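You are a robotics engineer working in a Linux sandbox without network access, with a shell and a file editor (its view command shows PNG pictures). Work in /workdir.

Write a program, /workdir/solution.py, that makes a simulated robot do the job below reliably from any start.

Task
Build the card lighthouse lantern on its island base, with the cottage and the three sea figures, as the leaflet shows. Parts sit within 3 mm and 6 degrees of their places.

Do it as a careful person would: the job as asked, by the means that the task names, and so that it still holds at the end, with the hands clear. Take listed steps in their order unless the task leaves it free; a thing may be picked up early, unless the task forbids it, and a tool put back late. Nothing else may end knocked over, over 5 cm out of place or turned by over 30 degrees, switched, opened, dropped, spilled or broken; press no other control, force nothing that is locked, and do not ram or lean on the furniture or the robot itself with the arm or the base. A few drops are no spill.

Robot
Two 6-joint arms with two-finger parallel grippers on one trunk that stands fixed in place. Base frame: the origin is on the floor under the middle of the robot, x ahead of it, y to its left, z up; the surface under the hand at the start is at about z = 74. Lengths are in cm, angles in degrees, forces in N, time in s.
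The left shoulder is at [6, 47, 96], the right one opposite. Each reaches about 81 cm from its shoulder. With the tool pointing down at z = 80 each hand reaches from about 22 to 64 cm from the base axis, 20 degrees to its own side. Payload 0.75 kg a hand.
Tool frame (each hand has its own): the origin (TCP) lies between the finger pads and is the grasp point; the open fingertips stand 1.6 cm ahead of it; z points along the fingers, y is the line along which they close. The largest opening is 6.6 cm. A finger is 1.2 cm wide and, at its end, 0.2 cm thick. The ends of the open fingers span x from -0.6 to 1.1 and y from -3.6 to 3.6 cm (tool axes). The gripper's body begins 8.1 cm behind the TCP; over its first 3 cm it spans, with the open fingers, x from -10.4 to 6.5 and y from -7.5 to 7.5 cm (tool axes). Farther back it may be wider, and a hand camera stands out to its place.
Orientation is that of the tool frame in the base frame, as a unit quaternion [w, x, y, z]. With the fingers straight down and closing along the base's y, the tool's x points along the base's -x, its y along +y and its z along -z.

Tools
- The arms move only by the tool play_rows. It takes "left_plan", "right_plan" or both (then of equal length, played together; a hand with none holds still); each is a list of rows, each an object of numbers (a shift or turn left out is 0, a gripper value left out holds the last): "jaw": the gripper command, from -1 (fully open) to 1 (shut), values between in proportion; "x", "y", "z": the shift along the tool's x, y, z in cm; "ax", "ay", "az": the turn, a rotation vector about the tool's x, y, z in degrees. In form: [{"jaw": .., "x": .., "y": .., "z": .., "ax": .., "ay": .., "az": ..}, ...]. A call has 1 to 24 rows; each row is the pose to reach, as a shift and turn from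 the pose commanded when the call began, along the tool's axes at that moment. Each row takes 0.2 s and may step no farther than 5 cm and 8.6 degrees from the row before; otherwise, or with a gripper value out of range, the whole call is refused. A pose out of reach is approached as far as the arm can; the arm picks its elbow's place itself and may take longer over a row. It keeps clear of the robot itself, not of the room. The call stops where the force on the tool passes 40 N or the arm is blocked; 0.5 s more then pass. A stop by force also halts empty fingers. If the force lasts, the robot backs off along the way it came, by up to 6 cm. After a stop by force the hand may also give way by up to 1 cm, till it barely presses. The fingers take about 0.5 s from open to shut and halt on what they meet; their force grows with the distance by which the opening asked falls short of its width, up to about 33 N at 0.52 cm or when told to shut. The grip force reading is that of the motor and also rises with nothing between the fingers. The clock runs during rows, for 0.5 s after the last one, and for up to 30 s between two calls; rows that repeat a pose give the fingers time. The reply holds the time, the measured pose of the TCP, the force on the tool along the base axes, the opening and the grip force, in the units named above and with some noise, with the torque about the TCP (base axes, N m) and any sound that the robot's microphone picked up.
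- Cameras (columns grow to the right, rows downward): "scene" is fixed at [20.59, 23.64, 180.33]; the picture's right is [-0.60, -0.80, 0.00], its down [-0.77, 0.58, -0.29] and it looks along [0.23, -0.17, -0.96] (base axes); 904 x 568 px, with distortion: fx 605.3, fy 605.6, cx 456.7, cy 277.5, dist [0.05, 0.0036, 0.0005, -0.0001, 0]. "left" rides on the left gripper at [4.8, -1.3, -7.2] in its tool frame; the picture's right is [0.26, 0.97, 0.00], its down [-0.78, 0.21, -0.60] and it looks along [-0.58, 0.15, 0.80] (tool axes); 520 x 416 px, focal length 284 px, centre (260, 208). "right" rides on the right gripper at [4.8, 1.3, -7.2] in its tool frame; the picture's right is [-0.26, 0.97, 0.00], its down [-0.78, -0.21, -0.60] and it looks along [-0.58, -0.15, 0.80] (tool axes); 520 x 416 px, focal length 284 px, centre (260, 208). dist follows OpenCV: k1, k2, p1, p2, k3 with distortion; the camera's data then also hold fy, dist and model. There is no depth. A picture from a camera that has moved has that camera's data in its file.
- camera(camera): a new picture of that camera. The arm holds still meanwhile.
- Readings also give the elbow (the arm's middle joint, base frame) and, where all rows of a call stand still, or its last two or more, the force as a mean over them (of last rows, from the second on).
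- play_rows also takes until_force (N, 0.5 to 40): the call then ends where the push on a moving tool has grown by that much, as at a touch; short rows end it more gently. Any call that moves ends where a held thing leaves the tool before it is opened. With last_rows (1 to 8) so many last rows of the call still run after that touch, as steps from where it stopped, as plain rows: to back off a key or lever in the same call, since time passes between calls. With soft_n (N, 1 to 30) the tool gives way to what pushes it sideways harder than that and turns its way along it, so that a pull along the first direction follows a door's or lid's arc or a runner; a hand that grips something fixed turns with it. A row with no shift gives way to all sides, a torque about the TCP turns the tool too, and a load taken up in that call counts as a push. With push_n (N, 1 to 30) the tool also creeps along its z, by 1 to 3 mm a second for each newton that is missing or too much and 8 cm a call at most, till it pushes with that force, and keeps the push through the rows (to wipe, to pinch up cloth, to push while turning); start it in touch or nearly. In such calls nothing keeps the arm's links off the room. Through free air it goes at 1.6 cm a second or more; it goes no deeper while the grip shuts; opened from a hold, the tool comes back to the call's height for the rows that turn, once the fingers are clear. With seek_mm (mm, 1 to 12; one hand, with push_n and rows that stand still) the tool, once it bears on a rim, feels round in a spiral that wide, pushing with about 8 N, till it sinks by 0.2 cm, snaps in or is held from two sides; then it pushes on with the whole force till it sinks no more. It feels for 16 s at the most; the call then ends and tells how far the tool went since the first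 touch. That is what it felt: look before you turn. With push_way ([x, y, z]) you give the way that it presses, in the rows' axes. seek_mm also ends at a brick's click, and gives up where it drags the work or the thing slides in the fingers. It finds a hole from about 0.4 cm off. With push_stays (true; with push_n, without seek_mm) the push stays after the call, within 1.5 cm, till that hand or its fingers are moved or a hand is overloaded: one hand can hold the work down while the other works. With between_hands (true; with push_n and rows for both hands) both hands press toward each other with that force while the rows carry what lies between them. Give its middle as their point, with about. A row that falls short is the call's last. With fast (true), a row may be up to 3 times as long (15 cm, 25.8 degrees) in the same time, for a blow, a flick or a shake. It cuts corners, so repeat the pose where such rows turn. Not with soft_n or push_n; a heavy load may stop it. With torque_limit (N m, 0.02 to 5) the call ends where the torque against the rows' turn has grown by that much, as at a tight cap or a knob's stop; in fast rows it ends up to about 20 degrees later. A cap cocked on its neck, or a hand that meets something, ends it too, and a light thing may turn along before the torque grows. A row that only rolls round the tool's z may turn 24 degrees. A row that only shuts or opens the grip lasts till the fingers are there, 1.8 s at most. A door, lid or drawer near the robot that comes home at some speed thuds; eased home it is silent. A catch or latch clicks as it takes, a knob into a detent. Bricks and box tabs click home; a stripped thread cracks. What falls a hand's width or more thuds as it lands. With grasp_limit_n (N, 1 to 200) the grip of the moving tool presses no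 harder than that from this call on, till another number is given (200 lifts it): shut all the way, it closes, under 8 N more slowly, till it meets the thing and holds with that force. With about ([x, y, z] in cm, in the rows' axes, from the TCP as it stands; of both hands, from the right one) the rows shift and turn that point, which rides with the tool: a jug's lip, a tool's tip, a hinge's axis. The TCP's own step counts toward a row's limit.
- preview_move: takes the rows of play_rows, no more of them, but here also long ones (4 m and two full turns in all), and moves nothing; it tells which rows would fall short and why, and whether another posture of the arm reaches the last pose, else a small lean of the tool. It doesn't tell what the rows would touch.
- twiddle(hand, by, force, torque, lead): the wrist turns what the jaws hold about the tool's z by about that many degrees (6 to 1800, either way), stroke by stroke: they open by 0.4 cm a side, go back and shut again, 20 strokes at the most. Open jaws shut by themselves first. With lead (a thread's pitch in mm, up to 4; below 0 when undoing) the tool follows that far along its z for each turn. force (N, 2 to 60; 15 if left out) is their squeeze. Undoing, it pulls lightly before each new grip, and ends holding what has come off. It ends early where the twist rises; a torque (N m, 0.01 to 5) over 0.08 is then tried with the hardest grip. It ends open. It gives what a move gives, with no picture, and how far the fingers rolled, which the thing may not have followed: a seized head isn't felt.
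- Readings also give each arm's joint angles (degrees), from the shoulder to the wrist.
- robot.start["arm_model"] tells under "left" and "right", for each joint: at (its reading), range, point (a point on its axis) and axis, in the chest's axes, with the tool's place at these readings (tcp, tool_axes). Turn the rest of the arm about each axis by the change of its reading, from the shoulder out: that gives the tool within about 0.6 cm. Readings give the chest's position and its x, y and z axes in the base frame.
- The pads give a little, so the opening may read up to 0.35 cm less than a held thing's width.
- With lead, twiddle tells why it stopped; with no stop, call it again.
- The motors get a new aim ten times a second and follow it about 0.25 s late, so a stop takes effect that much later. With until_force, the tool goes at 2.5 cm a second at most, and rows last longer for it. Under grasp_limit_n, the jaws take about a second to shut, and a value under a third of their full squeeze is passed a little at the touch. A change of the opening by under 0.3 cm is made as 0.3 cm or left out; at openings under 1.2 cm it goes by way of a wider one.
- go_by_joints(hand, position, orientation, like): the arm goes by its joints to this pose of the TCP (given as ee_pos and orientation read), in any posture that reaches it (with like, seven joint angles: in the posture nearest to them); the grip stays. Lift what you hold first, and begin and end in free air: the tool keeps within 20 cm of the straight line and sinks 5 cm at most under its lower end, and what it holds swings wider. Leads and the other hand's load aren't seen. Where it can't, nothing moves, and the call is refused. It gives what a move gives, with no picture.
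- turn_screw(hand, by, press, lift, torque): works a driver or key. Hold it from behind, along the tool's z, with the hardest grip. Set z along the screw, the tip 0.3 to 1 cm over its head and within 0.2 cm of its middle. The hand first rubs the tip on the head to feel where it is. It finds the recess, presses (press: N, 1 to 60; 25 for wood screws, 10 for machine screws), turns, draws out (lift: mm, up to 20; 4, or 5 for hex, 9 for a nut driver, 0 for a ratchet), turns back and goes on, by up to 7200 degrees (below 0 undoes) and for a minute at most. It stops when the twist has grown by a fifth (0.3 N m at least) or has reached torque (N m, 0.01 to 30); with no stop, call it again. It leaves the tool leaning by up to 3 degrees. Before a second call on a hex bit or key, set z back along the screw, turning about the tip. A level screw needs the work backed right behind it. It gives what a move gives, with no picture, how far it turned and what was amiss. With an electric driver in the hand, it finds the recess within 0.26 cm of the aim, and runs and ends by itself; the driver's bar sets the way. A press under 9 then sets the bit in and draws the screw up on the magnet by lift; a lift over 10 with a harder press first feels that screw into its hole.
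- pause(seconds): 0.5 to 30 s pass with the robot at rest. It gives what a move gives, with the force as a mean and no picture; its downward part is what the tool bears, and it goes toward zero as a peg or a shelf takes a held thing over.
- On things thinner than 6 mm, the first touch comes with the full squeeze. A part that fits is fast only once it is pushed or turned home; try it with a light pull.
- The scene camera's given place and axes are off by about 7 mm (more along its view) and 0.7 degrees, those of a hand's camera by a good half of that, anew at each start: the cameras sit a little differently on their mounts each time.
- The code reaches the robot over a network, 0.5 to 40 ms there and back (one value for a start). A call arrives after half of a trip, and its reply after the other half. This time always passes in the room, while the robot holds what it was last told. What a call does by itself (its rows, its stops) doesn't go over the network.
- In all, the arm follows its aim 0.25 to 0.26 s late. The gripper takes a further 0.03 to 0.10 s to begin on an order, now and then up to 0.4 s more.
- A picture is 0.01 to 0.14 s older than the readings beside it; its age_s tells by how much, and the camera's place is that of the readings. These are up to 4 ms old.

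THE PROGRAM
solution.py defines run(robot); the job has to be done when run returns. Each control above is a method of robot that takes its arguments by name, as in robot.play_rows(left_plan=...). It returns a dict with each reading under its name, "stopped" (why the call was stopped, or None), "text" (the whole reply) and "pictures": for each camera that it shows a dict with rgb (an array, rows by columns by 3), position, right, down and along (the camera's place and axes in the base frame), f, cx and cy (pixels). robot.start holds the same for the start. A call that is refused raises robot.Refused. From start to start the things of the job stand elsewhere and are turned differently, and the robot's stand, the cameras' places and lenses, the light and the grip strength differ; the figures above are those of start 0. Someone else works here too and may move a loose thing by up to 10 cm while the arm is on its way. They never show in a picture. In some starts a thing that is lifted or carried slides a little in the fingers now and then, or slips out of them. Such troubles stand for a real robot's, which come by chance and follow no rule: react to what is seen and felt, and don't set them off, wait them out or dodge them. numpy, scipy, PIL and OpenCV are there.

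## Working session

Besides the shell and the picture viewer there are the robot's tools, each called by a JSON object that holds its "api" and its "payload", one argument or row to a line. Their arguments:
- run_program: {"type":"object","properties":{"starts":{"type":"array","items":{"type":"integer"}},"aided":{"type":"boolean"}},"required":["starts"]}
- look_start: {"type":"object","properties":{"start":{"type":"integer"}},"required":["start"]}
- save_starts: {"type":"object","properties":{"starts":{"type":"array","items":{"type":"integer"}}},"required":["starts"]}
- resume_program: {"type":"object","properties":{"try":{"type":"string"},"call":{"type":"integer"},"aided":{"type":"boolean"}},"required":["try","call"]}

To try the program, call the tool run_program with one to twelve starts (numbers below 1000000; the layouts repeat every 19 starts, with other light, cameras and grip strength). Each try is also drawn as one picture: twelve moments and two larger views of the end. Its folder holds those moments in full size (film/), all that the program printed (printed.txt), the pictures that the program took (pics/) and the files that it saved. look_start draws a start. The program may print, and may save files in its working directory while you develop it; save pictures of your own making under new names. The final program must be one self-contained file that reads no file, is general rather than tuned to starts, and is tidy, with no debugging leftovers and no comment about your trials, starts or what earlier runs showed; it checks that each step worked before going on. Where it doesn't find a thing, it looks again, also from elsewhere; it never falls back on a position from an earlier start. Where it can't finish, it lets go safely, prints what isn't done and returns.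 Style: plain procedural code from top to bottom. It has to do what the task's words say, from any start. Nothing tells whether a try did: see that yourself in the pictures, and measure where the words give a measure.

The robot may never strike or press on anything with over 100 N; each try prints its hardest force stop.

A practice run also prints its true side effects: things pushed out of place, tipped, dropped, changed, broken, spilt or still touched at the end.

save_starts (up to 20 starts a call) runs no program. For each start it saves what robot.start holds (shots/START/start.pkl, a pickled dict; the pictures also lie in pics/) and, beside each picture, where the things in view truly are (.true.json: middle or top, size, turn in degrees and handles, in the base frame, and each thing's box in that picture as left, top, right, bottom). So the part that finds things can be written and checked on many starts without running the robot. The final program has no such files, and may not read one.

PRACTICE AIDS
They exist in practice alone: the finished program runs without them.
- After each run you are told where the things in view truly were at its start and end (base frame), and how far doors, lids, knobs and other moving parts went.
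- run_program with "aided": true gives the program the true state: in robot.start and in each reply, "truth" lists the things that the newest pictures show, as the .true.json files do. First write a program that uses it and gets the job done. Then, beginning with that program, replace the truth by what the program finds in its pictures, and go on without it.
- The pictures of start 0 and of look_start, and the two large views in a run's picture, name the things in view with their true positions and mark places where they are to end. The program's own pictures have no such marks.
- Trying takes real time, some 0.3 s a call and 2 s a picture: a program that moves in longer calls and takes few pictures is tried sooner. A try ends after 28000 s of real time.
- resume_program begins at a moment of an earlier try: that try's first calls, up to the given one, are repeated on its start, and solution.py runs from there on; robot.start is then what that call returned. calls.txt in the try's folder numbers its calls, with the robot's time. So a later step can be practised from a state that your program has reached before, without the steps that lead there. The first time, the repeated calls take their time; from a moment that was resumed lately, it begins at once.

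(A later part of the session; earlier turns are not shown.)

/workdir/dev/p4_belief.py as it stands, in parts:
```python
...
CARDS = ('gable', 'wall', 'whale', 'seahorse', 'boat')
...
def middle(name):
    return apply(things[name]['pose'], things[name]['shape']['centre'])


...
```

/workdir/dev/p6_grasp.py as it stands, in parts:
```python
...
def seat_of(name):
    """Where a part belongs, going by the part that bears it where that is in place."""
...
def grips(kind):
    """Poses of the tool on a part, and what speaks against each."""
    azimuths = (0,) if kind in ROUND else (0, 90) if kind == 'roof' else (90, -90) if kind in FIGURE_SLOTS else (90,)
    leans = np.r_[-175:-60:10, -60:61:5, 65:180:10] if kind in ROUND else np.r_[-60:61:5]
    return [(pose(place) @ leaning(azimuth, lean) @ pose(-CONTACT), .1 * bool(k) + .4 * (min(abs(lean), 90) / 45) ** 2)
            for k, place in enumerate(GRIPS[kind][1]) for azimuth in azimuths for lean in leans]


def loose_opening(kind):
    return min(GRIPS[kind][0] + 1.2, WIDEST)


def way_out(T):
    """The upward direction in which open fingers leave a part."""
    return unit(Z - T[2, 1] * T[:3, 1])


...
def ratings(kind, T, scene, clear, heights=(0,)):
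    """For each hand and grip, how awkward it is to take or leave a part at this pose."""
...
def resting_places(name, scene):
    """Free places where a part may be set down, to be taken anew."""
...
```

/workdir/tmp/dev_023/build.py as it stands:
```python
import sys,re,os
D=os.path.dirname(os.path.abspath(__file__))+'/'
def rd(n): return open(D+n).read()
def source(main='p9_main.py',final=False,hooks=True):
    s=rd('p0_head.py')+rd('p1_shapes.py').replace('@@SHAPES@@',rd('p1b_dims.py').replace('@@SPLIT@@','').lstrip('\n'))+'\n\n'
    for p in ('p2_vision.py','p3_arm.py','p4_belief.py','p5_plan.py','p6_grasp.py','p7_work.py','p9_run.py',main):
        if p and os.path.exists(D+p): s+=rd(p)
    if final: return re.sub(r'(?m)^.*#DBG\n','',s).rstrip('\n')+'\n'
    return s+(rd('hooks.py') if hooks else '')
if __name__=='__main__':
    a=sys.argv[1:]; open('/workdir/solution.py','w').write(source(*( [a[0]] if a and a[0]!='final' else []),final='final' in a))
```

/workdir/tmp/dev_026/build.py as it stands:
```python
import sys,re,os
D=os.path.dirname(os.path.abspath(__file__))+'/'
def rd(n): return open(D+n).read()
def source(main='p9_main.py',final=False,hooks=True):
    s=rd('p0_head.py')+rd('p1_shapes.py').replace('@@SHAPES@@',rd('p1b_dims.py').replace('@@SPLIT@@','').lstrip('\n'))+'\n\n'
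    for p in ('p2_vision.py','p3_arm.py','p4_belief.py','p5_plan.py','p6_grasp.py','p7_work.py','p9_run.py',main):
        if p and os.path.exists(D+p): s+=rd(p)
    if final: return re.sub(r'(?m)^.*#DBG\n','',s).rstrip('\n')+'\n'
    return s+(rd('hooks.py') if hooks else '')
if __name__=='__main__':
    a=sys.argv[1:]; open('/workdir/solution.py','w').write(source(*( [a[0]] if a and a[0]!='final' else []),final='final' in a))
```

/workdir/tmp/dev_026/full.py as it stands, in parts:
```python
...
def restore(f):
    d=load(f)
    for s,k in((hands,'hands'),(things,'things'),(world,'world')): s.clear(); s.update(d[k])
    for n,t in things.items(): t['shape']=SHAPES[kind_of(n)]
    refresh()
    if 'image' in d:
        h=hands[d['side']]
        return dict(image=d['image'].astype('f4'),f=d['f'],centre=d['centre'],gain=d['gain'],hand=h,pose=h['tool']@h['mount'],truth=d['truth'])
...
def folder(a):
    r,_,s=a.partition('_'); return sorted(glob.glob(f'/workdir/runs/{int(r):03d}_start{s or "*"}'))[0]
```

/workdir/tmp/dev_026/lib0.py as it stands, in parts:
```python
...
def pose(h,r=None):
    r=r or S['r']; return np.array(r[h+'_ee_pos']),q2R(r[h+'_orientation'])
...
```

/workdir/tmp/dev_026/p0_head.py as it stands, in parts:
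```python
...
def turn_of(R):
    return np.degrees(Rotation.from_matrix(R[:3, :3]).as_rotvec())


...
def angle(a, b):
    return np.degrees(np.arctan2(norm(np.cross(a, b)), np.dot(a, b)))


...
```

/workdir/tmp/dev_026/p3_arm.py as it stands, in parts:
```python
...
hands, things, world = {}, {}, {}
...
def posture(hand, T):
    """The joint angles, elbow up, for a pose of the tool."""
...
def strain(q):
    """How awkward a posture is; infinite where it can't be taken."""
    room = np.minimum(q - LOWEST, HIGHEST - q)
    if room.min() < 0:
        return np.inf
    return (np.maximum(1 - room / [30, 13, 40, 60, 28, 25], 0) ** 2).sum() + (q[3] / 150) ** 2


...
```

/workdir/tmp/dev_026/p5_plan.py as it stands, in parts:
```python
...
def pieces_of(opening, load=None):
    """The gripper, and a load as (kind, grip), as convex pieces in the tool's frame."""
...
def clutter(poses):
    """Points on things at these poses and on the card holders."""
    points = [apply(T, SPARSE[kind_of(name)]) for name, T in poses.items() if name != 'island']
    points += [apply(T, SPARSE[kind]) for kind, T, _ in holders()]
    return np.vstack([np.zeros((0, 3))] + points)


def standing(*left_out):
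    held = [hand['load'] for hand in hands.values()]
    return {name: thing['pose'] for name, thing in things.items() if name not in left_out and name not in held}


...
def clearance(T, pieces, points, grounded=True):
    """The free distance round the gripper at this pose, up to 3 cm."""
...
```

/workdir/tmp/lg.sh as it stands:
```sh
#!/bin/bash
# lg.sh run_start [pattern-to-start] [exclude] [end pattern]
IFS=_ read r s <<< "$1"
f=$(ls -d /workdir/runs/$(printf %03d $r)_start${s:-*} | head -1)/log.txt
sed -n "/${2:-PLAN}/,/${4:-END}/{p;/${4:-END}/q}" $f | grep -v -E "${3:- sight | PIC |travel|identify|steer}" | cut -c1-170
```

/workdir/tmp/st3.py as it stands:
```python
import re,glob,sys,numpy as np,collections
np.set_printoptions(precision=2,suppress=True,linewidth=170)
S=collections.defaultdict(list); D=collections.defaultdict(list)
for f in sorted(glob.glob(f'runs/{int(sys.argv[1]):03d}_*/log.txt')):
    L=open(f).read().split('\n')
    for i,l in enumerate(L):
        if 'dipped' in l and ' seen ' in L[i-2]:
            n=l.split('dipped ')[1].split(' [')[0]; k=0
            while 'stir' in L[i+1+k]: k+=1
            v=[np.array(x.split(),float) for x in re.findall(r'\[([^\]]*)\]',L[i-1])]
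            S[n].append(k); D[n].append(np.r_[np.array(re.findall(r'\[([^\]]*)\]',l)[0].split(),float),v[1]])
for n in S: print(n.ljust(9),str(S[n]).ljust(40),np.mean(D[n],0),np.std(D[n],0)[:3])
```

{"api": "run_program", "payload": {
  "starts": [38,26,42,27,34,35,36,33,39,43],
  "aided": true
}}

```text
start 38: the program ran to its end; ended at 1123 s after 830 calls; force stops 0; side effects: none; picture: runs/028_start38/film.png
truly, at the start (base frame, cm): widest tower drum middle [59.7, 20.5, 76.5], turned 91.0 degrees; wide tower drum middle [41.6, 32.8, 76.5], turned -122.0 degrees; medium tower drum middle [66.2, 30.6, 76.1], turned 91.0 degrees; narrow tower drum middle [33.2, 15.8, 76.5], turned 128.0 degrees; narrowest tower drum middle [63.6, 42.6, 75.6], turned 69.0 degrees; tower gallery middle [30.5, 30.7, 75.5], turned 175.0 degrees; battery tea light middle [59.0, 35.7, 76.4], turned -156.0 degrees; lantern glazing middle [35.8, 42.7, 76.0], turned -170.0 degrees; lantern dome middle [46.8, 21.0, 76.8], turned -16.0 degrees; cottage gable middle [60.5, -16.0, 78.5], turned -90.0 degrees; cottage gable middle [60.5, -25.5, 78.5], turned -90.0 degrees; cottage wall middle [53.0, -15.4, 76.9], turned -90.0 degrees; cottage wall middle [53.0, -25.4, 76.9], turned -90.0 degrees; cottage roof middle [39.2, -4.4, 77.4], turned 32.0 degrees; whale figure middle [45.0, -16.2, 77.2], turned -90.0 degrees; seahorse figure middle [45.0, -25.5, 78.1], turned -90.0 degrees
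truly, at the end (base frame, cm): widest tower drum middle [54.8, 9.3, 78.1], turned 76.0 degrees; wide tower drum middle [54.8, 9.3, 80.7], turned -17.0 degrees; medium tower drum middle [54.8, 9.2, 83.3], turned 76.0 degrees; narrow tower drum middle [54.8, 9.2, 85.9], turned -22.0 degrees; narrowest tower drum middle [54.7, 9.3, 88.5], turned 57.0 degrees; tower gallery middle [54.7, 9.2, 90.5], turned -19.0 degrees; battery tea light middle [54.7, 9.3, 92.0], turned -128.0 degrees; lantern glazing middle [54.6, 9.2, 92.5], turned -49.0 degrees; lantern dome middle [54.6, 9.2, 95.8], turned 103.0 degrees; cottage gable middle [54.9, -4.9, 79.1], turned 180.0 degrees; cottage gable middle [54.9, 0.7, 79.1], turned 180.0 degrees; cottage wall middle [52.9, -2.1, 78.5], turned -90.0 degrees; cottage wall middle [56.9, -2.1, 78.5], turned -90.0 degrees; cottage roof middle [54.9, -2.0, 82.6], turned -90.0 degrees; whale figure middle [47.9, 10.5, 77.8], turned -90.0 degrees; seahorse figure middle [48.0, 3.1, 78.7], turned -90.0 degrees
The lighthouse, the cottage and the figures are in place.

start 26: the program ran to its end; ended at 1111 s after 813 calls; force stops 0; side effects: none; picture: runs/028_start26/film.png
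truly, at the start (base frame, cm): widest tower drum middle [56.8, 21.8, 76.5], turned 64.0 degrees; wide tower drum middle [44.5, 27.0, 76.5], turned -90.0 degrees; medium tower drum middle [73.2, 26.1, 75.6], turned 7.0 degrees; narrow tower drum middle [42.0, 17.2, 76.5], turned -62.0 degrees; narrowest tower drum middle [38.6, 36.6, 75.6], turned -7.0 degrees; tower gallery middle [34.4, 25.9, 75.9], turned 74.0 degrees; battery tea light middle [48.0, 34.4, 75.5], turned 76.0 degrees; lantern glazing middle [55.6, 41.5, 76.0], turned -143.0 degrees; lantern dome middle [30.9, 10.9, 76.4], turned 72.0 degrees; cottage gable middle [60.5, -21.0, 78.5], turned -90.0 degrees; cottage gable middle [60.5, -30.5, 78.5], turned -90.0 degrees; cottage wall middle [53.0, -20.4, 76.9], turned -90.0 degrees; cottage wall middle [53.0, -30.4, 76.9], turned -90.0 degrees; cottage roof middle [36.4, -2.9, 77.4], turned 61.0 degrees; whale figure middle [45.0, -21.2, 77.2], turned -90.0 degrees; seahorse figure middle [45.0, -30.5, 78.1], turned -90.0 degrees
truly, at the end (base frame, cm): widest tower drum middle [54.7, 4.3, 78.1], turned -18.0 degrees; wide tower drum middle [54.7, 4.3, 80.7], turned 115.0 degrees; medium tower drum middle [54.7, 4.3, 83.3], turned 6.0 degrees; narrow tower drum middle [54.7, 4.3, 85.9], turned 161.0 degrees; narrowest tower drum middle [54.7, 4.2, 88.5], turned 127.0 degrees; tower gallery middle [54.6, 4.3, 90.5], turned -103.0 degrees; battery tea light middle [54.6, 4.3, 92.0], turned -73.0 degrees; lantern glazing middle [54.7, 4.3, 92.5], turned 86.0 degrees; lantern dome middle [54.6, 4.2, 95.8], turned -154.0 degrees; cottage gable middle [54.9, -9.8, 79.1], turned -180.0 degrees; cottage gable middle [55.0, -4.4, 79.1], turned 180.0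 degrees; cottage wall middle [53.0, -7.1, 78.5], turned -90.0 degrees; cottage wall middle [56.9, -7.1, 78.5], turned 89.0 degrees; cottage roof middle [54.9, -7.1, 82.6], turned 89.0 degrees; whale figure middle [47.9, 5.6, 77.8], turned -90.0 degrees; seahorse figure middle [47.9, -1.9, 78.7], turned -90.0 degrees
The lighthouse, the cottage and the figures are in place.

start 42: the program ran to its end; ended at 978 s after 688 calls; force stops 0; side effects: none; picture: runs/028_start42/film.png
truly, at the start (base frame, cm): widest tower drum middle [54.4, 11.3, 76.5], turned 20.0 degrees; wide tower drum middle [52.7, 34.4, 75.6], turned -81.0 degrees; medium tower drum middle [64.6, 18.1, 75.6], turned -178.0 degrees; narrow tower drum middle [41.0, 35.7, 75.6], turned -144.0 degrees; narrowest tower drum middle [33.8, 0.1, 76.5], turned 82.0 degrees; tower gallery middle [28.3, 16.1, 75.9], turned 95.0 degrees; battery tea light middle [37.0, 28.8, 75.5], turned 70.0 degrees; lantern glazing middle [53.4, 21.2, 76.9], turned -84.0 degrees; lantern dome middle [44.4, 11.3, 76.8], turned -115.0 degrees; cottage gable middle [55.5, -26.0, 78.5], turned -90.0 degrees; cottage gable middle [55.5, -35.5, 78.5], turned -90.0 degrees; cottage wall middle [48.0, -25.4, 76.9], turned -90.0 degrees; cottage wall middle [48.0, -35.4, 76.9], turned -90.0 degrees; cottage roof middle [32.4, -14.7, 77.4], turned -3.0 degrees; whale figure middle [40.0, -26.1, 77.2], turned -90.0 degrees; seahorse figure middle [40.0, -35.5, 78.1], turned -90.0 degrees
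truly, at the end (base frame, cm): widest tower drum middle [49.8, -0.8, 78.1], turned 36.0 degrees; wide tower drum middle [49.8, -0.8, 80.7], turned 129.0 degrees; medium tower drum middle [49.8, -0.8, 83.3], turned -174.0 degrees; narrow tower drum middle [49.8, -0.9, 85.9], turned -53.0 degrees; narrowest tower drum middle [49.8, -0.9, 88.5], turned 142.0 degrees; tower gallery middle [49.9, -0.8, 90.5], turned -36.0 degrees; battery tea light middle [49.9, -0.8, 92.0], turned 175.0 degrees; lantern glazing middle [49.8, -0.8, 92.5], turned 171.0 degrees; lantern dome middle [49.8, -0.7, 95.8], turned -23.0 degrees; cottage gable middle [50.0, -14.9, 79.1], turned 180.0 degrees; cottage gable middle [50.0, -9.3, 79.1], turned 0.0 degrees; cottage wall middle [48.0, -12.1, 78.5], turned 90.0 degrees; cottage wall middle [52.0, -12.1, 78.5], turned 90.0 degrees; cottage roof middle [50.0, -12.2, 82.6], turned 90.0 degrees; whale figure middle [40.0, -26.1, 77.2], turned -90.0 degrees; seahorse figure middle [40.0, -35.5, 78.1], turned -90.0 degrees
Setback: the whale cannot be reached
Setback: the whale cannot be reached
Setback: the whale cannot be reached
Setback: the whale cannot be reached
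Setback: the whale cannot be reached
Setback: the whale cannot be reached
Setback: the whale cannot be reached
Setback: the whale cannot be reached
Setback: the whale cannot be reached
Not done: whale, seahorse, boat

start 27: the program ran to its end; ended at 1175 s after 879 calls; force stops 0; side effects: none; picture: runs/028_start27/film.png
truly, at the start (base frame, cm): widest tower drum middle [59.8, 23.0, 76.5], turned -90.0 degrees; wide tower drum middle [51.5, 25.3, 76.5], turned -92.0 degrees; medium tower drum middle [48.1, 44.0, 75.6], turned 140.0 degrees; narrow tower drum middle [41.1, 0.7, 76.5], turned 159.0 degrees; narrowest tower drum middle [43.8, 21.8, 76.5], turned -62.0 degrees; tower gallery middle [33.9, 42.7, 75.0], turned -162.0 degrees; battery tea light middle [29.0, -10.0, 75.5], turned 75.0 degrees; lantern glazing middle [51.9, 35.5, 76.9], turned 11.0 degrees; lantern dome middle [56.6, 42.8, 75.9], turned -146.0 degrees; cottage gable middle [60.5, -16.0, 78.5], turned -90.0 degrees; cottage gable middle [60.5, -25.5, 78.5], turned -90.0 degrees; cottage wall middle [53.0, -15.4, 76.9], turned -90.0 degrees; cottage wall middle [53.0, -25.4, 76.9], turned -90.0 degrees; cottage roof middle [31.2, 13.3, 76.9], turned 98.0 degrees; whale figure middle [45.0, -16.2, 77.2], turned -90.0 degrees; seahorse figure middle [45.0, -25.5, 78.1], turned -90.0 degrees
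truly, at the end (base frame, cm): widest tower drum middle [54.8, 9.2, 78.1], turned -106.0 degrees; wide tower drum middle [54.8, 9.2, 80.7], turned -1.0 degrees; medium tower drum middle [54.8, 9.3, 83.3], turned -129.0 degrees; narrow tower drum middle [54.8, 9.2, 85.9], turned -170.0 degrees; narrowest tower drum middle [54.8, 9.2, 88.5], turned 58.0 degrees; tower gallery middle [54.8, 9.1, 90.5], turned 37.0 degrees; battery tea light middle [54.9, 9.1, 92.0], turned 107.0 degrees; lantern glazing middle [54.8, 9.2, 92.5], turned 102.0 degrees; lantern dome middle [54.8, 9.2, 95.8], turned -83.0 degrees; cottage gable middle [55.0, -5.0, 79.1], turned 179.0 degrees; cottage gable middle [55.0, 0.6, 79.1], turned 179.0 degrees; cottage wall middle [53.0, -2.1, 78.5], turned -90.0 degrees; cottage wall middle [57.0, -2.2, 78.5], turned -90.0 degrees; cottage roof middle [55.0, -2.2, 82.6], turned 90.0 degrees; whale figure middle [48.0, 10.4, 77.8], turned -90.0 degrees; seahorse figure middle [48.0, 3.0, 78.7], turned -90.0 degrees
The lighthouse, the cottage and the figures are in place.

start 34: the program ran to its end; ended at 1308 s after 882 calls; force stops 0; side effects: none; picture: runs/028_start34/film.png
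truly, at the start (base frame, cm): widest tower drum middle [59.8, 18.0, 76.5], turned -90.0 degrees; wide tower drum middle [57.4, 38.5, 75.6], turned -95.0 degrees; medium tower drum middle [52.1, 28.7, 76.5], turned 24.0 degrees; narrow tower drum middle [33.0, 17.0, 76.5], turned 57.0 degrees; narrowest tower drum middle [52.0, 17.5, 76.5], turned -90.0 degrees; tower gallery middle [39.2, 25.3, 75.9], turned -69.0 degrees; battery tea light middle [29.9, -15.1, 75.5], turned 91.0 degrees; lantern glazing middle [49.4, 38.6, 76.0], turned 127.0 degrees; lantern dome middle [44.2, 17.5, 76.8], turned -90.0 degrees; cottage gable middle [60.5, -21.0, 78.5], turned -90.0 degrees; cottage gable middle [60.5, -30.5, 78.5], turned -90.0 degrees; cottage wall middle [53.0, -20.4, 76.9], turned -90.0 degrees; cottage wall middle [53.0, -30.4, 76.9], turned -90.0 degrees; cottage roof middle [35.9, 0.4, 77.4], turned -126.0 degrees; whale figure middle [45.0, -21.1, 77.2], turned -90.0 degrees; seahorse figure middle [45.0, -30.5, 78.1], turned -90.0 degrees
truly, at the end (base frame, cm): widest tower drum middle [54.8, 4.3, 78.1], turned -167.0 degrees; wide tower drum middle [54.8, 4.3, 80.7], turned 132.0 degrees; medium tower drum middle [54.8, 4.3, 83.3], turned -110.0 degrees; narrow tower drum middle [54.8, 4.2, 85.9], turned -62.0 degrees; narrowest tower drum middle [54.8, 4.2, 88.5], turned -178.0 degrees; tower gallery middle [54.9, 4.2, 90.5], turned 171.0 degrees; battery tea light middle [54.9, 4.2, 92.0], turned 126.0 degrees; lantern glazing middle [54.8, 4.1, 92.5], turned -34.0 degrees; lantern dome middle [54.8, 4.1, 95.8], turned 19.0 degrees; cottage gable middle [55.0, -9.9, 79.1], turned 180.0 degrees; cottage gable middle [55.0, -4.3, 79.1], turned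 179.0 degrees; cottage wall middle [53.1, -7.1, 78.5], turned -90.0 degrees; cottage wall middle [57.0, -7.1, 78.5], turned -90.0 degrees; cottage roof middle [55.0, -7.2, 82.6], turned 90.0 degrees; whale figure middle [48.0, 5.6, 77.8], turned -90.0 degrees; seahorse figure middle [47.9, -1.9, 78.7], turned -90.0 degrees
Setback: things by the drum1 are not where they were
The lighthouse, the cottage and the figures are in place.

start 35: the program ran to its end; ended at 1059 s after 788 calls; force stops 0; side effects: none; picture: runs/028_start35/film.png
truly, at the start (base frame, cm): widest tower drum middle [42.1, 38.9, 75.6], turned -94.0 degrees; wide tower drum middle [69.1, 34.3, 75.6], turned 56.0 degrees; medium tower drum middle [60.7, 17.6, 76.5], turned -35.0 degrees; narrow tower drum middle [40.9, 18.0, 76.5], turned -176.0 degrees; narrowest tower drum middle [52.0, 17.5, 76.5], turned -90.0 degrees; tower gallery middle [35.0, 28.2, 75.9], turned -170.0 degrees; battery tea light middle [34.6, 16.4, 76.4], turned -84.0 degrees; lantern glazing middle [46.5, 24.8, 76.9], turned -117.0 degrees; lantern dome middle [30.6, 9.6, 76.3], turned 102.0 degrees; cottage gable middle [60.5, -21.0, 78.5], turned -90.0 degrees; cottage gable middle [60.5, -30.5, 78.5], turned -90.0 degrees; cottage wall middle [53.0, -20.4, 76.9], turned -90.0 degrees; cottage wall middle [53.0, -30.4, 76.9], turned -90.0 degrees; cottage roof middle [36.8, -0.1, 77.4], turned 84.0 degrees; whale figure middle [45.0, -21.1, 77.2], turned -90.0 degrees; seahorse figure middle [45.0, -30.5, 78.1], turned -90.0 degrees
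truly, at the end (base frame, cm): widest tower drum middle [54.7, 4.3, 78.1], turned 42.0 degrees; wide tower drum middle [54.8, 4.3, 80.7], turned 24.0 degrees; medium tower drum middle [54.8, 4.3, 83.3], turned -31.0 degrees; narrow tower drum middle [54.7, 4.3, 85.9], turned -57.0 degrees; narrowest tower drum middle [54.7, 4.3, 88.5], turned -31.0 degrees; tower gallery middle [54.8, 4.2, 90.5], turned 68.0 degrees; battery tea light middle [54.8, 4.3, 92.0], turned 23.0 degrees; lantern glazing middle [54.7, 4.2, 92.5], turned -9.0 degrees; lantern dome middle [54.8, 4.2, 95.8], turned -122.0 degrees; cottage gable middle [55.0, -9.9, 79.1], turned 180.0 degrees; cottage gable middle [54.9, -4.3, 79.1], turned 180.0 degrees; cottage wall middle [53.0, -7.1, 78.5], turned -90.0 degrees; cottage wall middle [56.9, -7.1, 78.5], turned -90.0 degrees; cottage roof middle [54.9, -7.2, 82.6], turned 90.0 degrees; whale figure middle [47.9, 5.5, 77.8], turned -90.0 degrees; seahorse figure middle [47.9, -1.9, 78.7], turned -90.0 degrees
The lighthouse, the cottage and the figures are in place.

start 36: the program ran to its end; ended at 1082 s after 830 calls; force stops 0; side effects: none; picture: runs/028_start36/film.png
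truly, at the start (base frame, cm): widest tower drum middle [59.8, 18.0, 76.5], turned -90.0 degrees; wide tower drum middle [32.2, 10.4, 76.5], turned 85.0 degrees; medium tower drum middle [44.4, 18.5, 76.5], turned -69.0 degrees; narrow tower drum middle [36.5, 17.5, 76.5], turned -90.0 degrees; narrowest tower drum middle [61.4, 29.8, 76.5], turned 46.0 degrees; tower gallery middle [36.0, 31.4, 75.8], turned 70.0 degrees; battery tea light middle [33.7, -15.0, 76.4], turned 53.0 degrees; lantern glazing middle [40.5, 39.1, 76.0], turned 86.0 degrees; lantern dome middle [51.3, 33.1, 76.0], turned -87.0 degrees; cottage gable middle [60.5, -21.0, 78.5], turned -90.0 degrees; cottage gable middle [60.5, -30.5, 78.5], turned -90.0 degrees; cottage wall middle [53.0, -20.4, 76.9], turned -90.0 degrees; cottage wall middle [53.0, -30.4, 76.9], turned -90.0 degrees; cottage roof middle [32.8, -2.9, 76.9], turned -90.0 degrees; whale figure middle [45.0, -21.2, 77.2], turned -90.0 degrees; seahorse figure middle [45.0, -30.5, 78.1], turned -90.0 degrees
truly, at the end (base frame, cm): widest tower drum middle [54.8, 4.2, 78.1], turned -74.0 degrees; wide tower drum middle [54.8, 4.1, 80.7], turned -142.0 degrees; medium tower drum middle [54.9, 4.2, 83.3], turned 34.0 degrees; narrow tower drum middle [54.9, 4.2, 85.9], turned 32.0 degrees; narrowest tower drum middle [54.8, 4.2, 88.5], turned 78.0 degrees; tower gallery middle [54.7, 4.2, 90.5], turned -63.0 degrees; battery tea light middle [54.8, 4.2, 92.0], turned 83.0 degrees; lantern glazing middle [54.8, 4.2, 92.5], turned -160.0 degrees; lantern dome middle [54.8, 4.2, 95.8], turned 125.0 degrees; cottage gable middle [54.9, -9.9, 79.1], turned 179.0 degrees; cottage gable middle [54.9, -4.4, 79.1], turned 180.0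 degrees; cottage wall middle [52.9, -7.1, 78.5], turned -90.0 degrees; cottage wall middle [56.9, -7.2, 78.5], turned -90.0 degrees; cottage roof middle [54.9, -7.1, 82.6], turned 90.0 degrees; whale figure middle [48.0, 5.5, 77.8], turned -90.0 degrees; boat figure middle [48.0, -9.6, 78.7], turned -90.0 degrees
The lighthouse, the cottage and the figures are in place.

start 33: the program ran to its end; ended at 1240 s after 929 calls; force stops 0; side effects: none; picture: runs/028_start33/film.png
truly, at the start (base frame, cm): widest tower drum middle [60.1, 16.2, 76.5], turned 164.0 degrees; wide tower drum middle [54.6, 39.8, 75.6], turned 10.0 degrees; medium tower drum middle [41.5, 37.1, 75.6], turned 4.0 degrees; narrow tower drum middle [40.5, 6.6, 76.5], turned 151.0 degrees; narrowest tower drum middle [71.8, 30.2, 75.6], turned 115.0 degrees; tower gallery middle [31.6, 37.3, 75.0], turned -112.0 degrees; battery tea light middle [53.0, 15.9, 76.4], turned -40.0 degrees; lantern glazing middle [52.8, 24.7, 76.9], turned 101.0 degrees; lantern dome middle [43.2, 19.7, 76.8], turned -100.0 degrees; cottage gable middle [60.5, -21.0, 78.5], turned -90.0 degrees; cottage gable middle [60.5, -30.5, 78.5], turned -90.0 degrees; cottage wall middle [53.0, -20.4, 76.9], turned -90.0 degrees; cottage wall middle [53.0, -30.4, 76.9], turned -90.0 degrees; cottage roof middle [35.9, -10.5, 77.4], turned -120.0 degrees; whale figure middle [45.0, -21.2, 77.2], turned -90.0 degrees; seahorse figure middle [45.0, -30.5, 78.1], turned -90.0 degrees
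truly, at the end (base frame, cm): widest tower drum middle [54.7, 4.2, 78.1], turned -180.0 degrees; wide tower drum middle [54.8, 4.2, 80.7], turned 84.0 degrees; medium tower drum middle [54.8, 4.2, 83.3], turned 139.0 degrees; narrow tower drum middle [54.8, 4.3, 85.9], turned -67.0 degrees; narrowest tower drum middle [54.8, 4.3, 88.5], turned 85.0 degrees; tower gallery middle [54.8, 4.2, 90.5], turned 72.0 degrees; battery tea light middle [54.9, 4.2, 92.0], turned -99.0 degrees; lantern glazing middle [54.8, 4.2, 92.5], turned -178.0 degrees; lantern dome middle [54.8, 4.2, 95.8], turned 126.0 degrees; cottage gable middle [54.9, -9.9, 79.1], turned 180.0 degrees; cottage gable middle [54.9, -4.6, 79.1], turned 180.0 degrees; cottage wall middle [52.9, -7.2, 78.5], turned -90.0 degrees; cottage wall middle [56.9, -7.2, 78.5], turned 90.0 degrees; cottage roof middle [54.9, -6.9, 82.6], turned 90.0 degrees; whale figure middle [47.9, 5.5, 77.8], turned -90.0 degrees; seahorse figure middle [47.9, -2.0, 78.7], turned -90.0 degrees
Setback: things by the drum4 are not where they were
The lighthouse, the cottage and the figures are in place.

start 39: the program ran to its end; ended at 1090 s after 793 calls; force stops 0; side effects: none; picture: runs/028_start39/film.png
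truly, at the start (base frame, cm): widest tower drum middle [64.9, 26.9, 76.3], turned -93.0 degrees; wide tower drum middle [35.5, 36.1, 75.6], turned -45.0 degrees; medium tower drum middle [63.5, 40.3, 75.6], turned -3.0 degrees; narrow tower drum middle [45.5, 17.3, 76.5], turned 94.0 degrees; narrowest tower drum middle [52.0, 17.5, 76.5], turned -90.0 degrees; tower gallery middle [39.2, 25.2, 75.9], turned 18.0 degrees; battery tea light middle [59.8, 16.3, 76.4], turned -135.0 degrees; lantern glazing middle [52.0, 36.6, 76.0], turned 145.0 degrees; lantern dome middle [30.2, 8.9, 76.0], turned -12.0 degrees; cottage gable middle [60.5, -21.0, 78.5], turned -90.0 degrees; cottage gable middle [60.5, -30.5, 78.5], turned -90.0 degrees; cottage wall middle [53.0, -20.4, 76.9], turned -90.0 degrees; cottage wall middle [53.0, -30.4, 76.9], turned -90.0 degrees; cottage roof middle [35.1, -8.7, 77.4], turned 98.0 degrees; whale figure middle [45.0, -21.2, 77.2], turned -90.0 degrees; seahorse figure middle [45.0, -30.5, 78.1], turned -90.0 degrees
truly, at the end (base frame, cm): widest tower drum middle [54.8, 4.2, 78.1], turned -90.0 degrees; wide tower drum middle [54.8, 4.2, 80.7], turned 104.0 degrees; medium tower drum middle [54.8, 4.2, 83.3], turned -64.0 degrees; narrow tower drum middle [54.8, 4.1, 85.9], turned -24.0 degrees; narrowest tower drum middle [54.8, 4.2, 88.5], turned -26.0 degrees; tower gallery middle [54.8, 4.1, 90.5], turned -114.0 degrees; battery tea light middle [54.9, 4.2, 92.0], turned -120.0 degrees; lantern glazing middle [54.8, 4.2, 92.5], turned -5.0 degrees; lantern dome middle [54.8, 4.2, 95.8], turned 126.0 degrees; cottage gable middle [55.0, -10.0, 79.1], turned 179.0 degrees; cottage gable middle [55.0, -4.4, 79.1], turned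 179.0 degrees; cottage wall middle [53.0, -7.1, 78.5], turned -90.0 degrees; cottage wall middle [57.0, -7.2, 78.5], turned 90.0 degrees; cottage roof middle [55.0, -7.2, 82.6], turned -90.0 degrees; whale figure middle [48.0, 5.4, 77.8], turned -90.0 degrees; seahorse figure middle [48.0, -2.0, 78.7], turned -90.0 degrees
The lighthouse, the cottage and the figures are in place.

start 43: the program ran to its end; ended at 1092 s after 802 calls; force stops 0; side effects: none; picture: runs/028_start43/film.png
truly, at the start (base frame, cm): widest tower drum middle [47.7, 33.0, 76.1], turned -108.0 degrees; wide tower drum middle [40.1, 14.6, 76.5], turned 115.0 degrees; medium tower drum middle [61.7, 30.8, 76.5], turned -175.0 degrees; narrow tower drum middle [30.5, 12.1, 76.2], turned -101.0 degrees; narrowest tower drum middle [52.2, 14.4, 76.5], turned -132.0 degrees; tower gallery middle [32.4, 25.3, 75.9], turned -87.0 degrees; battery tea light middle [34.0, 38.8, 75.5], turned 33.0 degrees; lantern glazing middle [72.8, 28.7, 76.0], turned -64.0 degrees; lantern dome middle [40.2, 5.1, 76.8], turned 0.0 degrees; cottage gable middle [60.5, -21.0, 78.5], turned -90.0 degrees; cottage gable middle [60.5, -30.5, 78.5], turned -90.0 degrees; cottage wall middle [53.0, -20.4, 76.9], turned -90.0 degrees; cottage wall middle [53.0, -30.4, 76.9], turned -90.0 degrees; cottage roof middle [34.0, -4.2, 77.4], turned 46.0 degrees; whale figure middle [45.0, -21.2, 77.2], turned -90.0 degrees; seahorse figure middle [45.0, -30.5, 78.1], turned -90.0 degrees
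truly, at the end (base frame, cm): widest tower drum middle [54.8, 4.2, 78.1], turned 103.0 degrees; wide tower drum middle [54.8, 4.3, 80.7], turned -125.0 degrees; medium tower drum middle [54.8, 4.2, 83.3], turned -141.0 degrees; narrow tower drum middle [54.8, 4.2, 85.9], turned 34.0 degrees; narrowest tower drum middle [54.8, 4.2, 88.5], turned -74.0 degrees; tower gallery middle [54.8, 4.1, 90.5], turned 72.0 degrees; battery tea light middle [54.8, 4.1, 92.0], turned 163.0 degrees; lantern glazing middle [54.9, 4.1, 92.5], turned -83.0 degrees; lantern dome middle [54.9, 4.1, 95.8], turned -78.0 degrees; cottage gable middle [55.0, -10.0, 79.1], turned -180.0 degrees; cottage gable middle [55.0, -4.4, 79.1], turned 180.0 degrees; cottage wall middle [53.0, -7.2, 78.5], turned -90.0 degrees; cottage wall middle [57.0, -7.2, 78.5], turned -90.0 degrees; cottage roof middle [55.0, -7.2, 82.6], turned 90.0 degrees; whale figure middle [48.0, 5.4, 77.8], turned -90.0 degrees; seahorse figure middle [48.0, -2.0, 78.7], turned -90.0 degrees
The lighthouse, the cottage and the figures are in place.
```

```bash
cd /workdir; export OMP_NUM_THREADS=1; cat > tmp/d7.py <<'E'
import sys; sys.path.insert(0,'/workdir/dev')
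from full import *
restore(folder('28_42')+'/end.pk')
I=things['island']['pose']; print(I[:3,3])
for n in CARDS[2:]: print(n,middle(n),turn_of(things[n]['pose']))
for s,h in hands.items(): print(s,h['error'],h['failures'])
scene=standing('whale'); goal=seat_of('whale')
G=grips('whale'); print([round(angle(-Z,g[0][:3,2])) for g in G])
print('first',ratings('whale',things['whale']['pose'],scene,4))
print('last',ratings('whale',goal['pose'],scene,goal['clear']))
for p in resting_places('whale',scene): print(p['pose'][:3,3],ratings('whale',p['pose'],scene,p['clear']))
pieces,points=pieces_of(loose_opening('whale')),clutter(scene)
for s,h in hands.items():
  for g,c in G:
    T=goal['pose']@g; q=posture(h,T)-h['error'][:6]
    r=clearance(T,pieces,points)
    if r>-.3: print(s,np.round(T[:3,2],2),np.round(T[:3,0],1),q,round(strain(q),2),round(r,2),round(clearance(pose(goal['clear']*way_out(T))@T,pieces,points),2))
E
python tmp/d7.py
```

```text
[47.4  -7.02 74.91]
whale [ 40.12 -26.29  77.27] [-0.23 -0.04  0.84]
seahorse [ 40.27 -35.53  78.17] [-0.4   0.6   0.65]
boat [ 32.15 -27.28  78.15] [-1.07  0.23  1.36]
left [ 0.41 -0.11  0.08  0.61  2.41  1.45 -0.05  0.01  0.04  0.06 -0.6  -0.13 -0.02 -0.04 -0.02 -0.06  0.05  0.01] []
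right [ 1.08  0.19 -0.35 -1.43 -0.34  0.23 -0.02  0.02 -0.1   0.04 -0.36 -0.19 -0.11 -0.17 -0.01  0.37 -0.07 -0.16] []
[60, 55, 50, 45, 40, 35, 30, 25, 20, 15, 10, 5, 0, 5, 10, 15, 20, 25, 30, 35, 40, 45, 50, 55, 60, 60, 55, 50, 45, 40, 35, 30, 25, 20, 15, 10, 5, 0, 5, 10, 15, 20, 25, 30, 35, 40, 45, 50, 55, 60]
first [[ inf  inf  inf  inf  inf  inf  inf  inf  inf  inf  inf  inf  inf  inf  inf  inf  inf  inf  inf  inf  inf  inf  inf  inf  inf  inf  inf  inf  inf  inf  inf  inf  inf
   inf  inf  inf  inf  inf  inf  inf  inf  inf  inf  inf  inf  inf  inf  inf  inf  inf]
 [ inf  inf  inf 0.3  0.2  0.16 0.12 0.08 0.06 0.03 0.01 0.   0.   0.01 0.02 0.06 0.1  0.17 0.66  inf  inf  inf  inf  inf  inf  inf  inf  inf 1.16 0.44 0.34 0.25 0.17
  0.11 0.06 0.02 0.01 0.   0.   0.01 0.03 0.06 0.09 0.12 0.16 0.2  0.26 0.35 0.65  inf]]
last [[ inf 1.42 0.65 0.51 0.37 0.25 0.25  inf  inf  inf  inf  inf  inf  inf  inf  inf  inf  inf  inf  inf  inf  inf  inf  inf  inf  inf  inf  inf  inf  inf  inf  inf  inf
   inf  inf  inf  inf  inf  inf  inf  inf  inf  inf  inf 0.38 0.36 0.5  0.64 0.79 0.97]
 [ inf  inf  inf  inf  inf  inf  inf  inf  inf  inf  inf  inf  inf  inf  inf  inf  inf  inf  inf  inf  inf  inf  inf  inf  inf  inf  inf  inf  inf  inf  inf  inf  inf
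   inf  inf  inf  inf  inf  inf  inf  inf  inf  inf  inf  inf  inf  inf  inf  inf  inf]]
[42.79 -7.07 75.47] [[ inf  inf  inf  inf  inf  inf  inf  inf  inf  inf  inf  inf  inf  inf  inf  inf  inf  inf  inf  inf  inf  inf  inf  inf  inf  inf  inf  inf  inf  inf  inf  inf  inf
   inf  inf  inf  inf  inf  inf  inf  inf  inf  inf  inf  inf  inf  inf  inf  inf  inf]
 [ inf  inf  inf  inf  inf  inf  inf  inf  inf  inf  inf  inf  inf  inf 0.02 0.06 0.43 1.35  inf  inf  inf  inf  inf  inf  inf  inf  inf  inf  inf  inf  inf  inf  inf
  0.67 0.14 0.02 0.09  inf  inf  inf  inf  inf  inf  inf  inf  inf  inf  inf  inf  inf]]
[ 42.88 -14.69  75.47] [[ inf  inf  inf  inf  inf  inf  inf  inf  inf  inf  inf  inf  inf  inf  inf  inf  inf  inf  inf  inf  inf  inf  inf  inf  inf  inf  inf  inf  inf  inf  inf  inf  inf
   inf  inf  inf  inf  inf  inf  inf  inf  inf  inf  inf  inf  inf  inf  inf  inf  inf]
 [ inf  inf  inf  inf 3.21 1.15 0.41 0.15 0.06 0.03 0.01 0.   0.   0.   0.02 0.04 0.08 0.14 0.22 0.31 0.42 0.54 0.66 0.78 0.89  inf 1.91 1.81 0.54 0.43 0.32 0.22 0.14
  0.09 0.05 0.02 0.01 0.   0.   0.01 0.03 0.05 0.12 0.25 0.85 1.92  inf  inf  inf  inf]]
left [ 0.01 -0.82 -0.57] [ 0.  -0.6  0.8] [-38.83  46.36  89.84 -88.42  37.08 -59.09] 0.35 0.35 1.88
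left [ 0.01 -0.77 -0.64] [ 0.  -0.6  0.8] [-39.86  45.31  88.17 -78.38  34.39 -69.3 ] 0.28 1.59 1.52
left [ 0.01 -0.71 -0.71] [ 0.  -0.7  0.7] [-40.97  44.67  85.99 -66.94  33.06 -80.88] 0.22 1.5 1.25
left [ 0.01 -0.64 -0.77] [ 0.  -0.8  0.6] [-42.15  44.46  83.31 -54.95  33.3  -92.97] 0.15 1.19 1.06
left [ 0.01 -0.57 -0.82] [ 0.  -0.8  0.6] [ -43.37   44.69   80.12  -43.48   35.16 -104.47] 0.09 1.07 1.01
left [ 0.01 -0.5  -0.87] [ 0.  -0.9  0.5] [ -44.62   45.38   76.41  -33.35   38.48 -114.55] 0.05 0.96 0.69
left [ 0.01 -0.42 -0.91] [ 0.  -0.9  0.4] [ -45.88   46.55   72.13  -24.88   42.99 -122.87] 0.03 0.04 -0.01
left [-0.01  0.71 -0.71] [ 0.  -0.7 -0.7] [ -59.31   80.36   11.14   25.73  123.86 -142.6 ] inf -0.17 -0.29
left [-0.01  0.77 -0.64] [ 0.  -0.6 -0.8] [ -59.82   81.39   11.14   29.02  127.05 -141.31] inf 0.01 0.42
left [-0.01  0.71 -0.71] [-0.   0.7  0.7] [-59.51  80.75  11.14  25.47 123.6   36.96] inf 0.08 0.28
left [ 0.01 -0.5  -0.87] [-0.   0.9 -0.5] [-45.11  45.78  74.81 -32.47  39.27  63.94] 0.05 0.24 0.06
left [ 0.01 -0.57 -0.82] [-0.   0.8 -0.6] [-43.86  44.9   78.74 -42.36  35.76  73.76] 0.08 0.99 0.63
left [ 0.01 -0.64 -0.77] [-0.   0.8 -0.6] [-42.62  44.49  82.13 -53.65  33.68  85.08] 0.14 1.04 1.27
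left [ 0.01 -0.71 -0.71] [-0.   0.7 -0.7] [-41.43  44.54  85.   -65.6   33.2   97.12] 0.21 1.26 1.44
left [ 0.01 -0.77 -0.64] [-0.   0.6 -0.8] [-40.29  45.01  87.38 -77.15  34.33 108.81] 0.27 1.38 1.69
left [ 0.01 -0.82 -0.57] [-0.   0.6 -0.8] [-39.22  45.91  89.25 -87.41  36.85 119.23] 0.34 1.69 1.82
left [ 0.01 -0.87 -0.5 ] [-0.   0.5 -0.9] [-38.25  47.19  90.62 -95.97  40.46 127.97] 0.42 1.84 2.1
right [ 0.01 -0.82 -0.57] [ 0.  -0.6  0.8] [ 59.65  82.58  11.56 -31.94 132.25 -42.28] inf 0.35 1.88
right [ 0.01 -0.77 -0.64] [ 0.  -0.6  0.8] [ 59.22  81.48  11.56 -28.44 129.2  -40.71] inf 1.59 1.52
right [ 0.01 -0.71 -0.71] [ 0.  -0.7  0.7] [ 58.73  80.44  11.56 -25.14 126.05 -39.43] inf 1.5 1.25
right [ 0.01 -0.64 -0.77] [ 0.  -0.8  0.6] [ 58.18  79.45  11.56 -22.   122.81 -38.42] inf 1.19 1.06
right [ 0.01 -0.57 -0.82] [ 0.  -0.8  0.6] [ 57.57  78.53  11.56 -18.98 119.48 -37.65] inf 1.07 1.01
right [ 0.01 -0.5  -0.87] [ 0.  -0.9  0.5] [ 56.89  77.68  11.56 -16.04 116.08 -37.12] inf 0.96 0.69
right [ 0.01 -0.42 -0.91] [ 0.  -0.9  0.4] [ 56.14  76.92  11.56 -13.17 112.6  -36.8 ] inf 0.04 -0.01
right [-0.01  0.71 -0.71] [ 0.  -0.7 -0.7] [ 40.63  45.78  82.22  64.26  37.19 -96.67] 0.18 -0.17 -0.29
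right [-0.01  0.77 -0.64] [ 0.  -0.6 -0.8] [  39.51   46.19   84.65   75.54   38.01 -108.02] 0.25 0.01 0.42
right [-0.01  0.71 -0.71] [-0.   0.7  0.7] [40.19 45.89 83.23 65.53 37.   81.39] 0.19 0.08 0.28
right [ 0.01 -0.5  -0.87] [-0.   0.9 -0.5] [ 56.61  77.37  11.56 -16.21 116.29 142.48] inf 0.24 0.06
right [ 0.01 -0.57 -0.82] [-0.   0.8 -0.6] [ 57.31  78.19  11.56 -19.18 119.71 141.93] inf 0.99 0.63
right [ 0.01 -0.64 -0.77] [-0.   0.8 -0.6] [ 57.95  79.08  11.56 -22.23 123.05 141.16] inf 1.04 1.27
right [ 0.01 -0.71 -0.71] [-0.   0.7 -0.7] [ 58.52  80.04  11.56 -25.4  126.31 140.13] inf 1.26 1.44
right [ 0.01 -0.77 -0.64] [-0.   0.6 -0.8] [ 59.04  81.07  11.56 -28.74 129.47 138.82] inf 1.38 1.69
right [ 0.01 -0.82 -0.57] [-0.   0.6 -0.8] [ 59.49  82.15  11.56 -32.29 132.52 137.22] inf 1.69 1.82
right [ 0.01 -0.87 -0.5 ] [-0.   0.5 -0.9] [ 59.88  83.27  11.56 -36.09 135.46 135.27] inf 1.84 2.1
```

```bash
cd /workdir; export OMP_NUM_THREADS=1; python tmp/st3.py 28 | cut -c1-60; bash tmp/lg.sh 28_33 "PLAN roof" " sight (left|right) island| PIC |travel|identify|steer|descent" "PLAN drum1" | tail -42; grep -E "left (gable|wall|roof)" runs/028_start33/log.txt | grep -v sight
```

```text
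gable a   [1, 11, 0, 0, 0, 3, 0, 0, 1, 1]          [ 0.    0
gable b   [1, 1, 0, 1, 1, 1, 1, 1, 0, 0]           [-0.04 -0
wall a    [0, 0, 0, 0, 0, 0, 0, 0, 0, 0]           [ 0.01  0
wall b    [1, 1, 0, 0, 1, 0, 0, 0, 1, 0]           [-0.02  0
roof      [1, 0, 12, 9, 1, 0, 0, 0, 0, 0, 0]       [-0.01  0
drum1     [4, 0, 1, 1, 1, 4, 1, 0, 1, 1]           [ 0.01  0
drum2     [1, 1, 1, 1, 1, 1, 0, 1, 3, 1]           [ 0.02  0
drum3     [1, 1, 2, 1, 0, 3, 0, 1, 2, 0]           [ 0.04  0
drum4     [1, 0, 1, 0, 1, 1, 2, 3, 3, 1]           [ 0.03  0
drum5     [1, 3, 4, 1, 1, 0, 0, 1, 0, 0]           [ 0.01  0
gallery   [1, 4, 3, 1, 1, 0, 4, 1, 1, 1]           [ 0.02  0
light     [0, 0, 2, 1, 0, 2, 0, 1, 1, 0]           [ 0.03  0
dome      [2, 0, 1, 0, 0, 1, 0, 0, 0, 1]           [ 0.01  0
whale     [7, 0, 1, 7, 8, 0, 7, 1, 1, 6, 0]        [-0.04 -0
seahorse  [0, 8, 2, 7, 9, 6, 7, 1, 1]              [-0.05  0
boat      [1, 6, 7, 1, 0, 0, 1, 0, 7]              [-0.03 -0
262|430|809     stir 3 [0.06 0.24 -0.61]
263|431|812     stir 4 [0.01 0.34 -0.57]
264|431|814     stir 5 [-0.26 0.05 -0.62]
265|432|816     stir 6 [-0.10 -0.35 -0.54]
266|433|819     stir 7 [0.02 -0.49 -0.51]
267|434|821     stir 8 [0.07 -0.31 -0.52]
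268|434|823     stir 9 [0.16 0.10 -0.39]
269|435|826     stir 10 [-0.07 0.55 -0.36]
270|436|828     stir 11 [-0.38 0.33 -0.44]
271|437|830     ease [0.00 -0.80 0.00 0.00 0.00 0.00] [0.04 0.02 -0.05 0.02 -0.16 0.00]
273|437|832   sight left gable a 0.68 101 [0.00 -0.03 0.00 0.77 -0.03 0.02] sd [0.01 0.09 0.02 1.32 0.15 0.14]
273|437|832   sight left gable b 0.54 16 [-0.01 0.04 -0.01 -0.64 0.02 0.01] sd [0.02 0.09 0.02 1.32 0.18 0.15]
273|437|832   sight right roof 0.80 88 [0.05 0.03 -0.17 -0.30 -1.47 0.77] sd [0.14 0.06 0.12 1.52 2.51 1.52]
273|437|832   sight left roof 0.69 64 [0.06 0.01 -0.16 0.29 -0.44 -0.02] sd [0.03 0.04 0.06 0.37 0.36 0.36]
273|437|832   seen roof [-0.61 0.14 -0.25] [0.05 1.97 -0.43] ([55.5, -7.1, 84.4], 91.0, 3)
281|445|843   sight left gable a 0.70 109 [0.00 -0.00 0.00 0.36 -0.05 -0.00] sd [0.01 0.04 0.02 0.57 0.14 0.14]
281|445|843   sight right roof 0.81 90 [-0.01 0.00 0.04 -0.16 0.16 0.06] sd [0.01 0.01 0.03 0.29 0.29 0.29]
281|445|843   sight left roof 0.78 66 [0.01 0.02 -0.11 0.02 -0.20 -0.06] sd [0.03 0.04 0.04 0.25 0.25 0.25]
281|445|843   seen roof [-0.01 -0.07 -0.07] [0.03 -0.00 0.05] ([54.9, -6.9, 84.2], 90.0, 2)
282|447|845     ease [-0.00 0.80 0.00 0.00 -0.00 0.00] [-0.03 -0.34 -0.00 -0.09 -0.08 0.21]
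282|447|845   dipped roof [-0.07 -0.07 -0.39]
283|448|847     stir 0 [-0.08 -0.21 -0.37]
284|448|849     stir 1 [-0.02 -0.33 -0.37]
285|449|851     stir 2 [0.07 -0.21 -0.37]
286|450|854     stir 3 [0.08 0.28 -0.28]
287|451|856     stir 4 [-0.03 0.40 -0.32]
288|451|858     stir 5 [-0.32 0.15 -0.34]
289|452|860     stir 6 [-0.33 -0.41 -0.38]
290|453|861     stir 7 [0.31 -0.79 -0.20]
291|454|862     stir 8 [0.69 -0.20 0.06]
292|454|864     ease [-0.80 0.79 0.00 0.00 -1.28 0.00] [0.07 -0.23 0.07 0.10 0.08 -0.19]
292|454|864   lowered roof [0.09 -0.04 -0.19]
294|454|871   sight left gable a 0.88 70 [0.05 -0.16 0.02 2.58 -0.06 0.01] sd [0.01 0.09 0.02 1.37 0.14 0.14]
294|454|871   sight right roof 0.75 83 [0.02 0.02 0.06 0.20 -0.18 -0.35] sd [0.01 0.01 0.02 0.21 0.20 0.20]
294|454|872   sight left roof 0.74 74 [0.06 0.01 -0.07 0.27 -0.30 -0.16] sd [0.03 0.03 0.03 0.21 0.22 0.20]
294|454|872   plumb roof [0.06 -0.07 -0.00]
294|454|872   in roof [0.06 -0.07 -0.18] [46.69 48.26 58.09 -25.26 54.61 -123.37] ([54.8, -7.1, 82.8], 90.0, 1)
299|461|882   sight left gable a 0.86 62 [0.03 -0.01 -0.01 0.35 -0.05 -0.00] sd [0.01 0.09 0.02 1.46 0.14 0.14]
299|461|882   sight right roof 0.81 101 [0.10 0.14 -0.06 2.44 0.58 0.09] sd [0.20 0.20 0.15 3.00 3.00 3.00]
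299|461|883   sight left roof 0.81 93 [-0.00 0.03 -0.03 -1.86 -0.43 -0.22] sd [0.03 0.04 0.08 0.49 0.42 0.51]
299|461|883   left roof True [0.09 0.21 -0.08] 1.36 ([55.0, -7.0, 82.6], 90.0, 0)
299|461|884 PLAN drum1 0.25 left 30.00 True [54.04 3.78 76.47]
63|151|431   left gable a True [-0.03 0.03 0.01] 0.36 ([54.8, -4.5, 79.1], -180.0, 90)
116|233|533   left gable b True [-0.01 0.01 0.00] 0.26 ([54.8, -10.0, 79.1], -179.0, 90)
174|310|641   left wall a True [0.12 -0.01 0.03] 1.00 ([56.9, -7.2, 78.5], 90.0, 89)
224|371|736   left wall b True [-0.01 0.06 0.05] 0.73 ([53.0, -7.1, 78.5], -90.0, 91)
299|461|883   left roof True [0.09 0.21 -0.08] 1.36 ([55.0, -7.0, 82.6], 90.0, 0)
923|1227|2458   left roof None [0.08 0.21 -0.08] 1.37 ([54.9, -6.9, 82.6], 90.0, 0)
926|1233|2461   left roof True [-0.10 0.26 0.00] 0.24 ([54.9, -6.9, 82.6], 90.0, 0)
```

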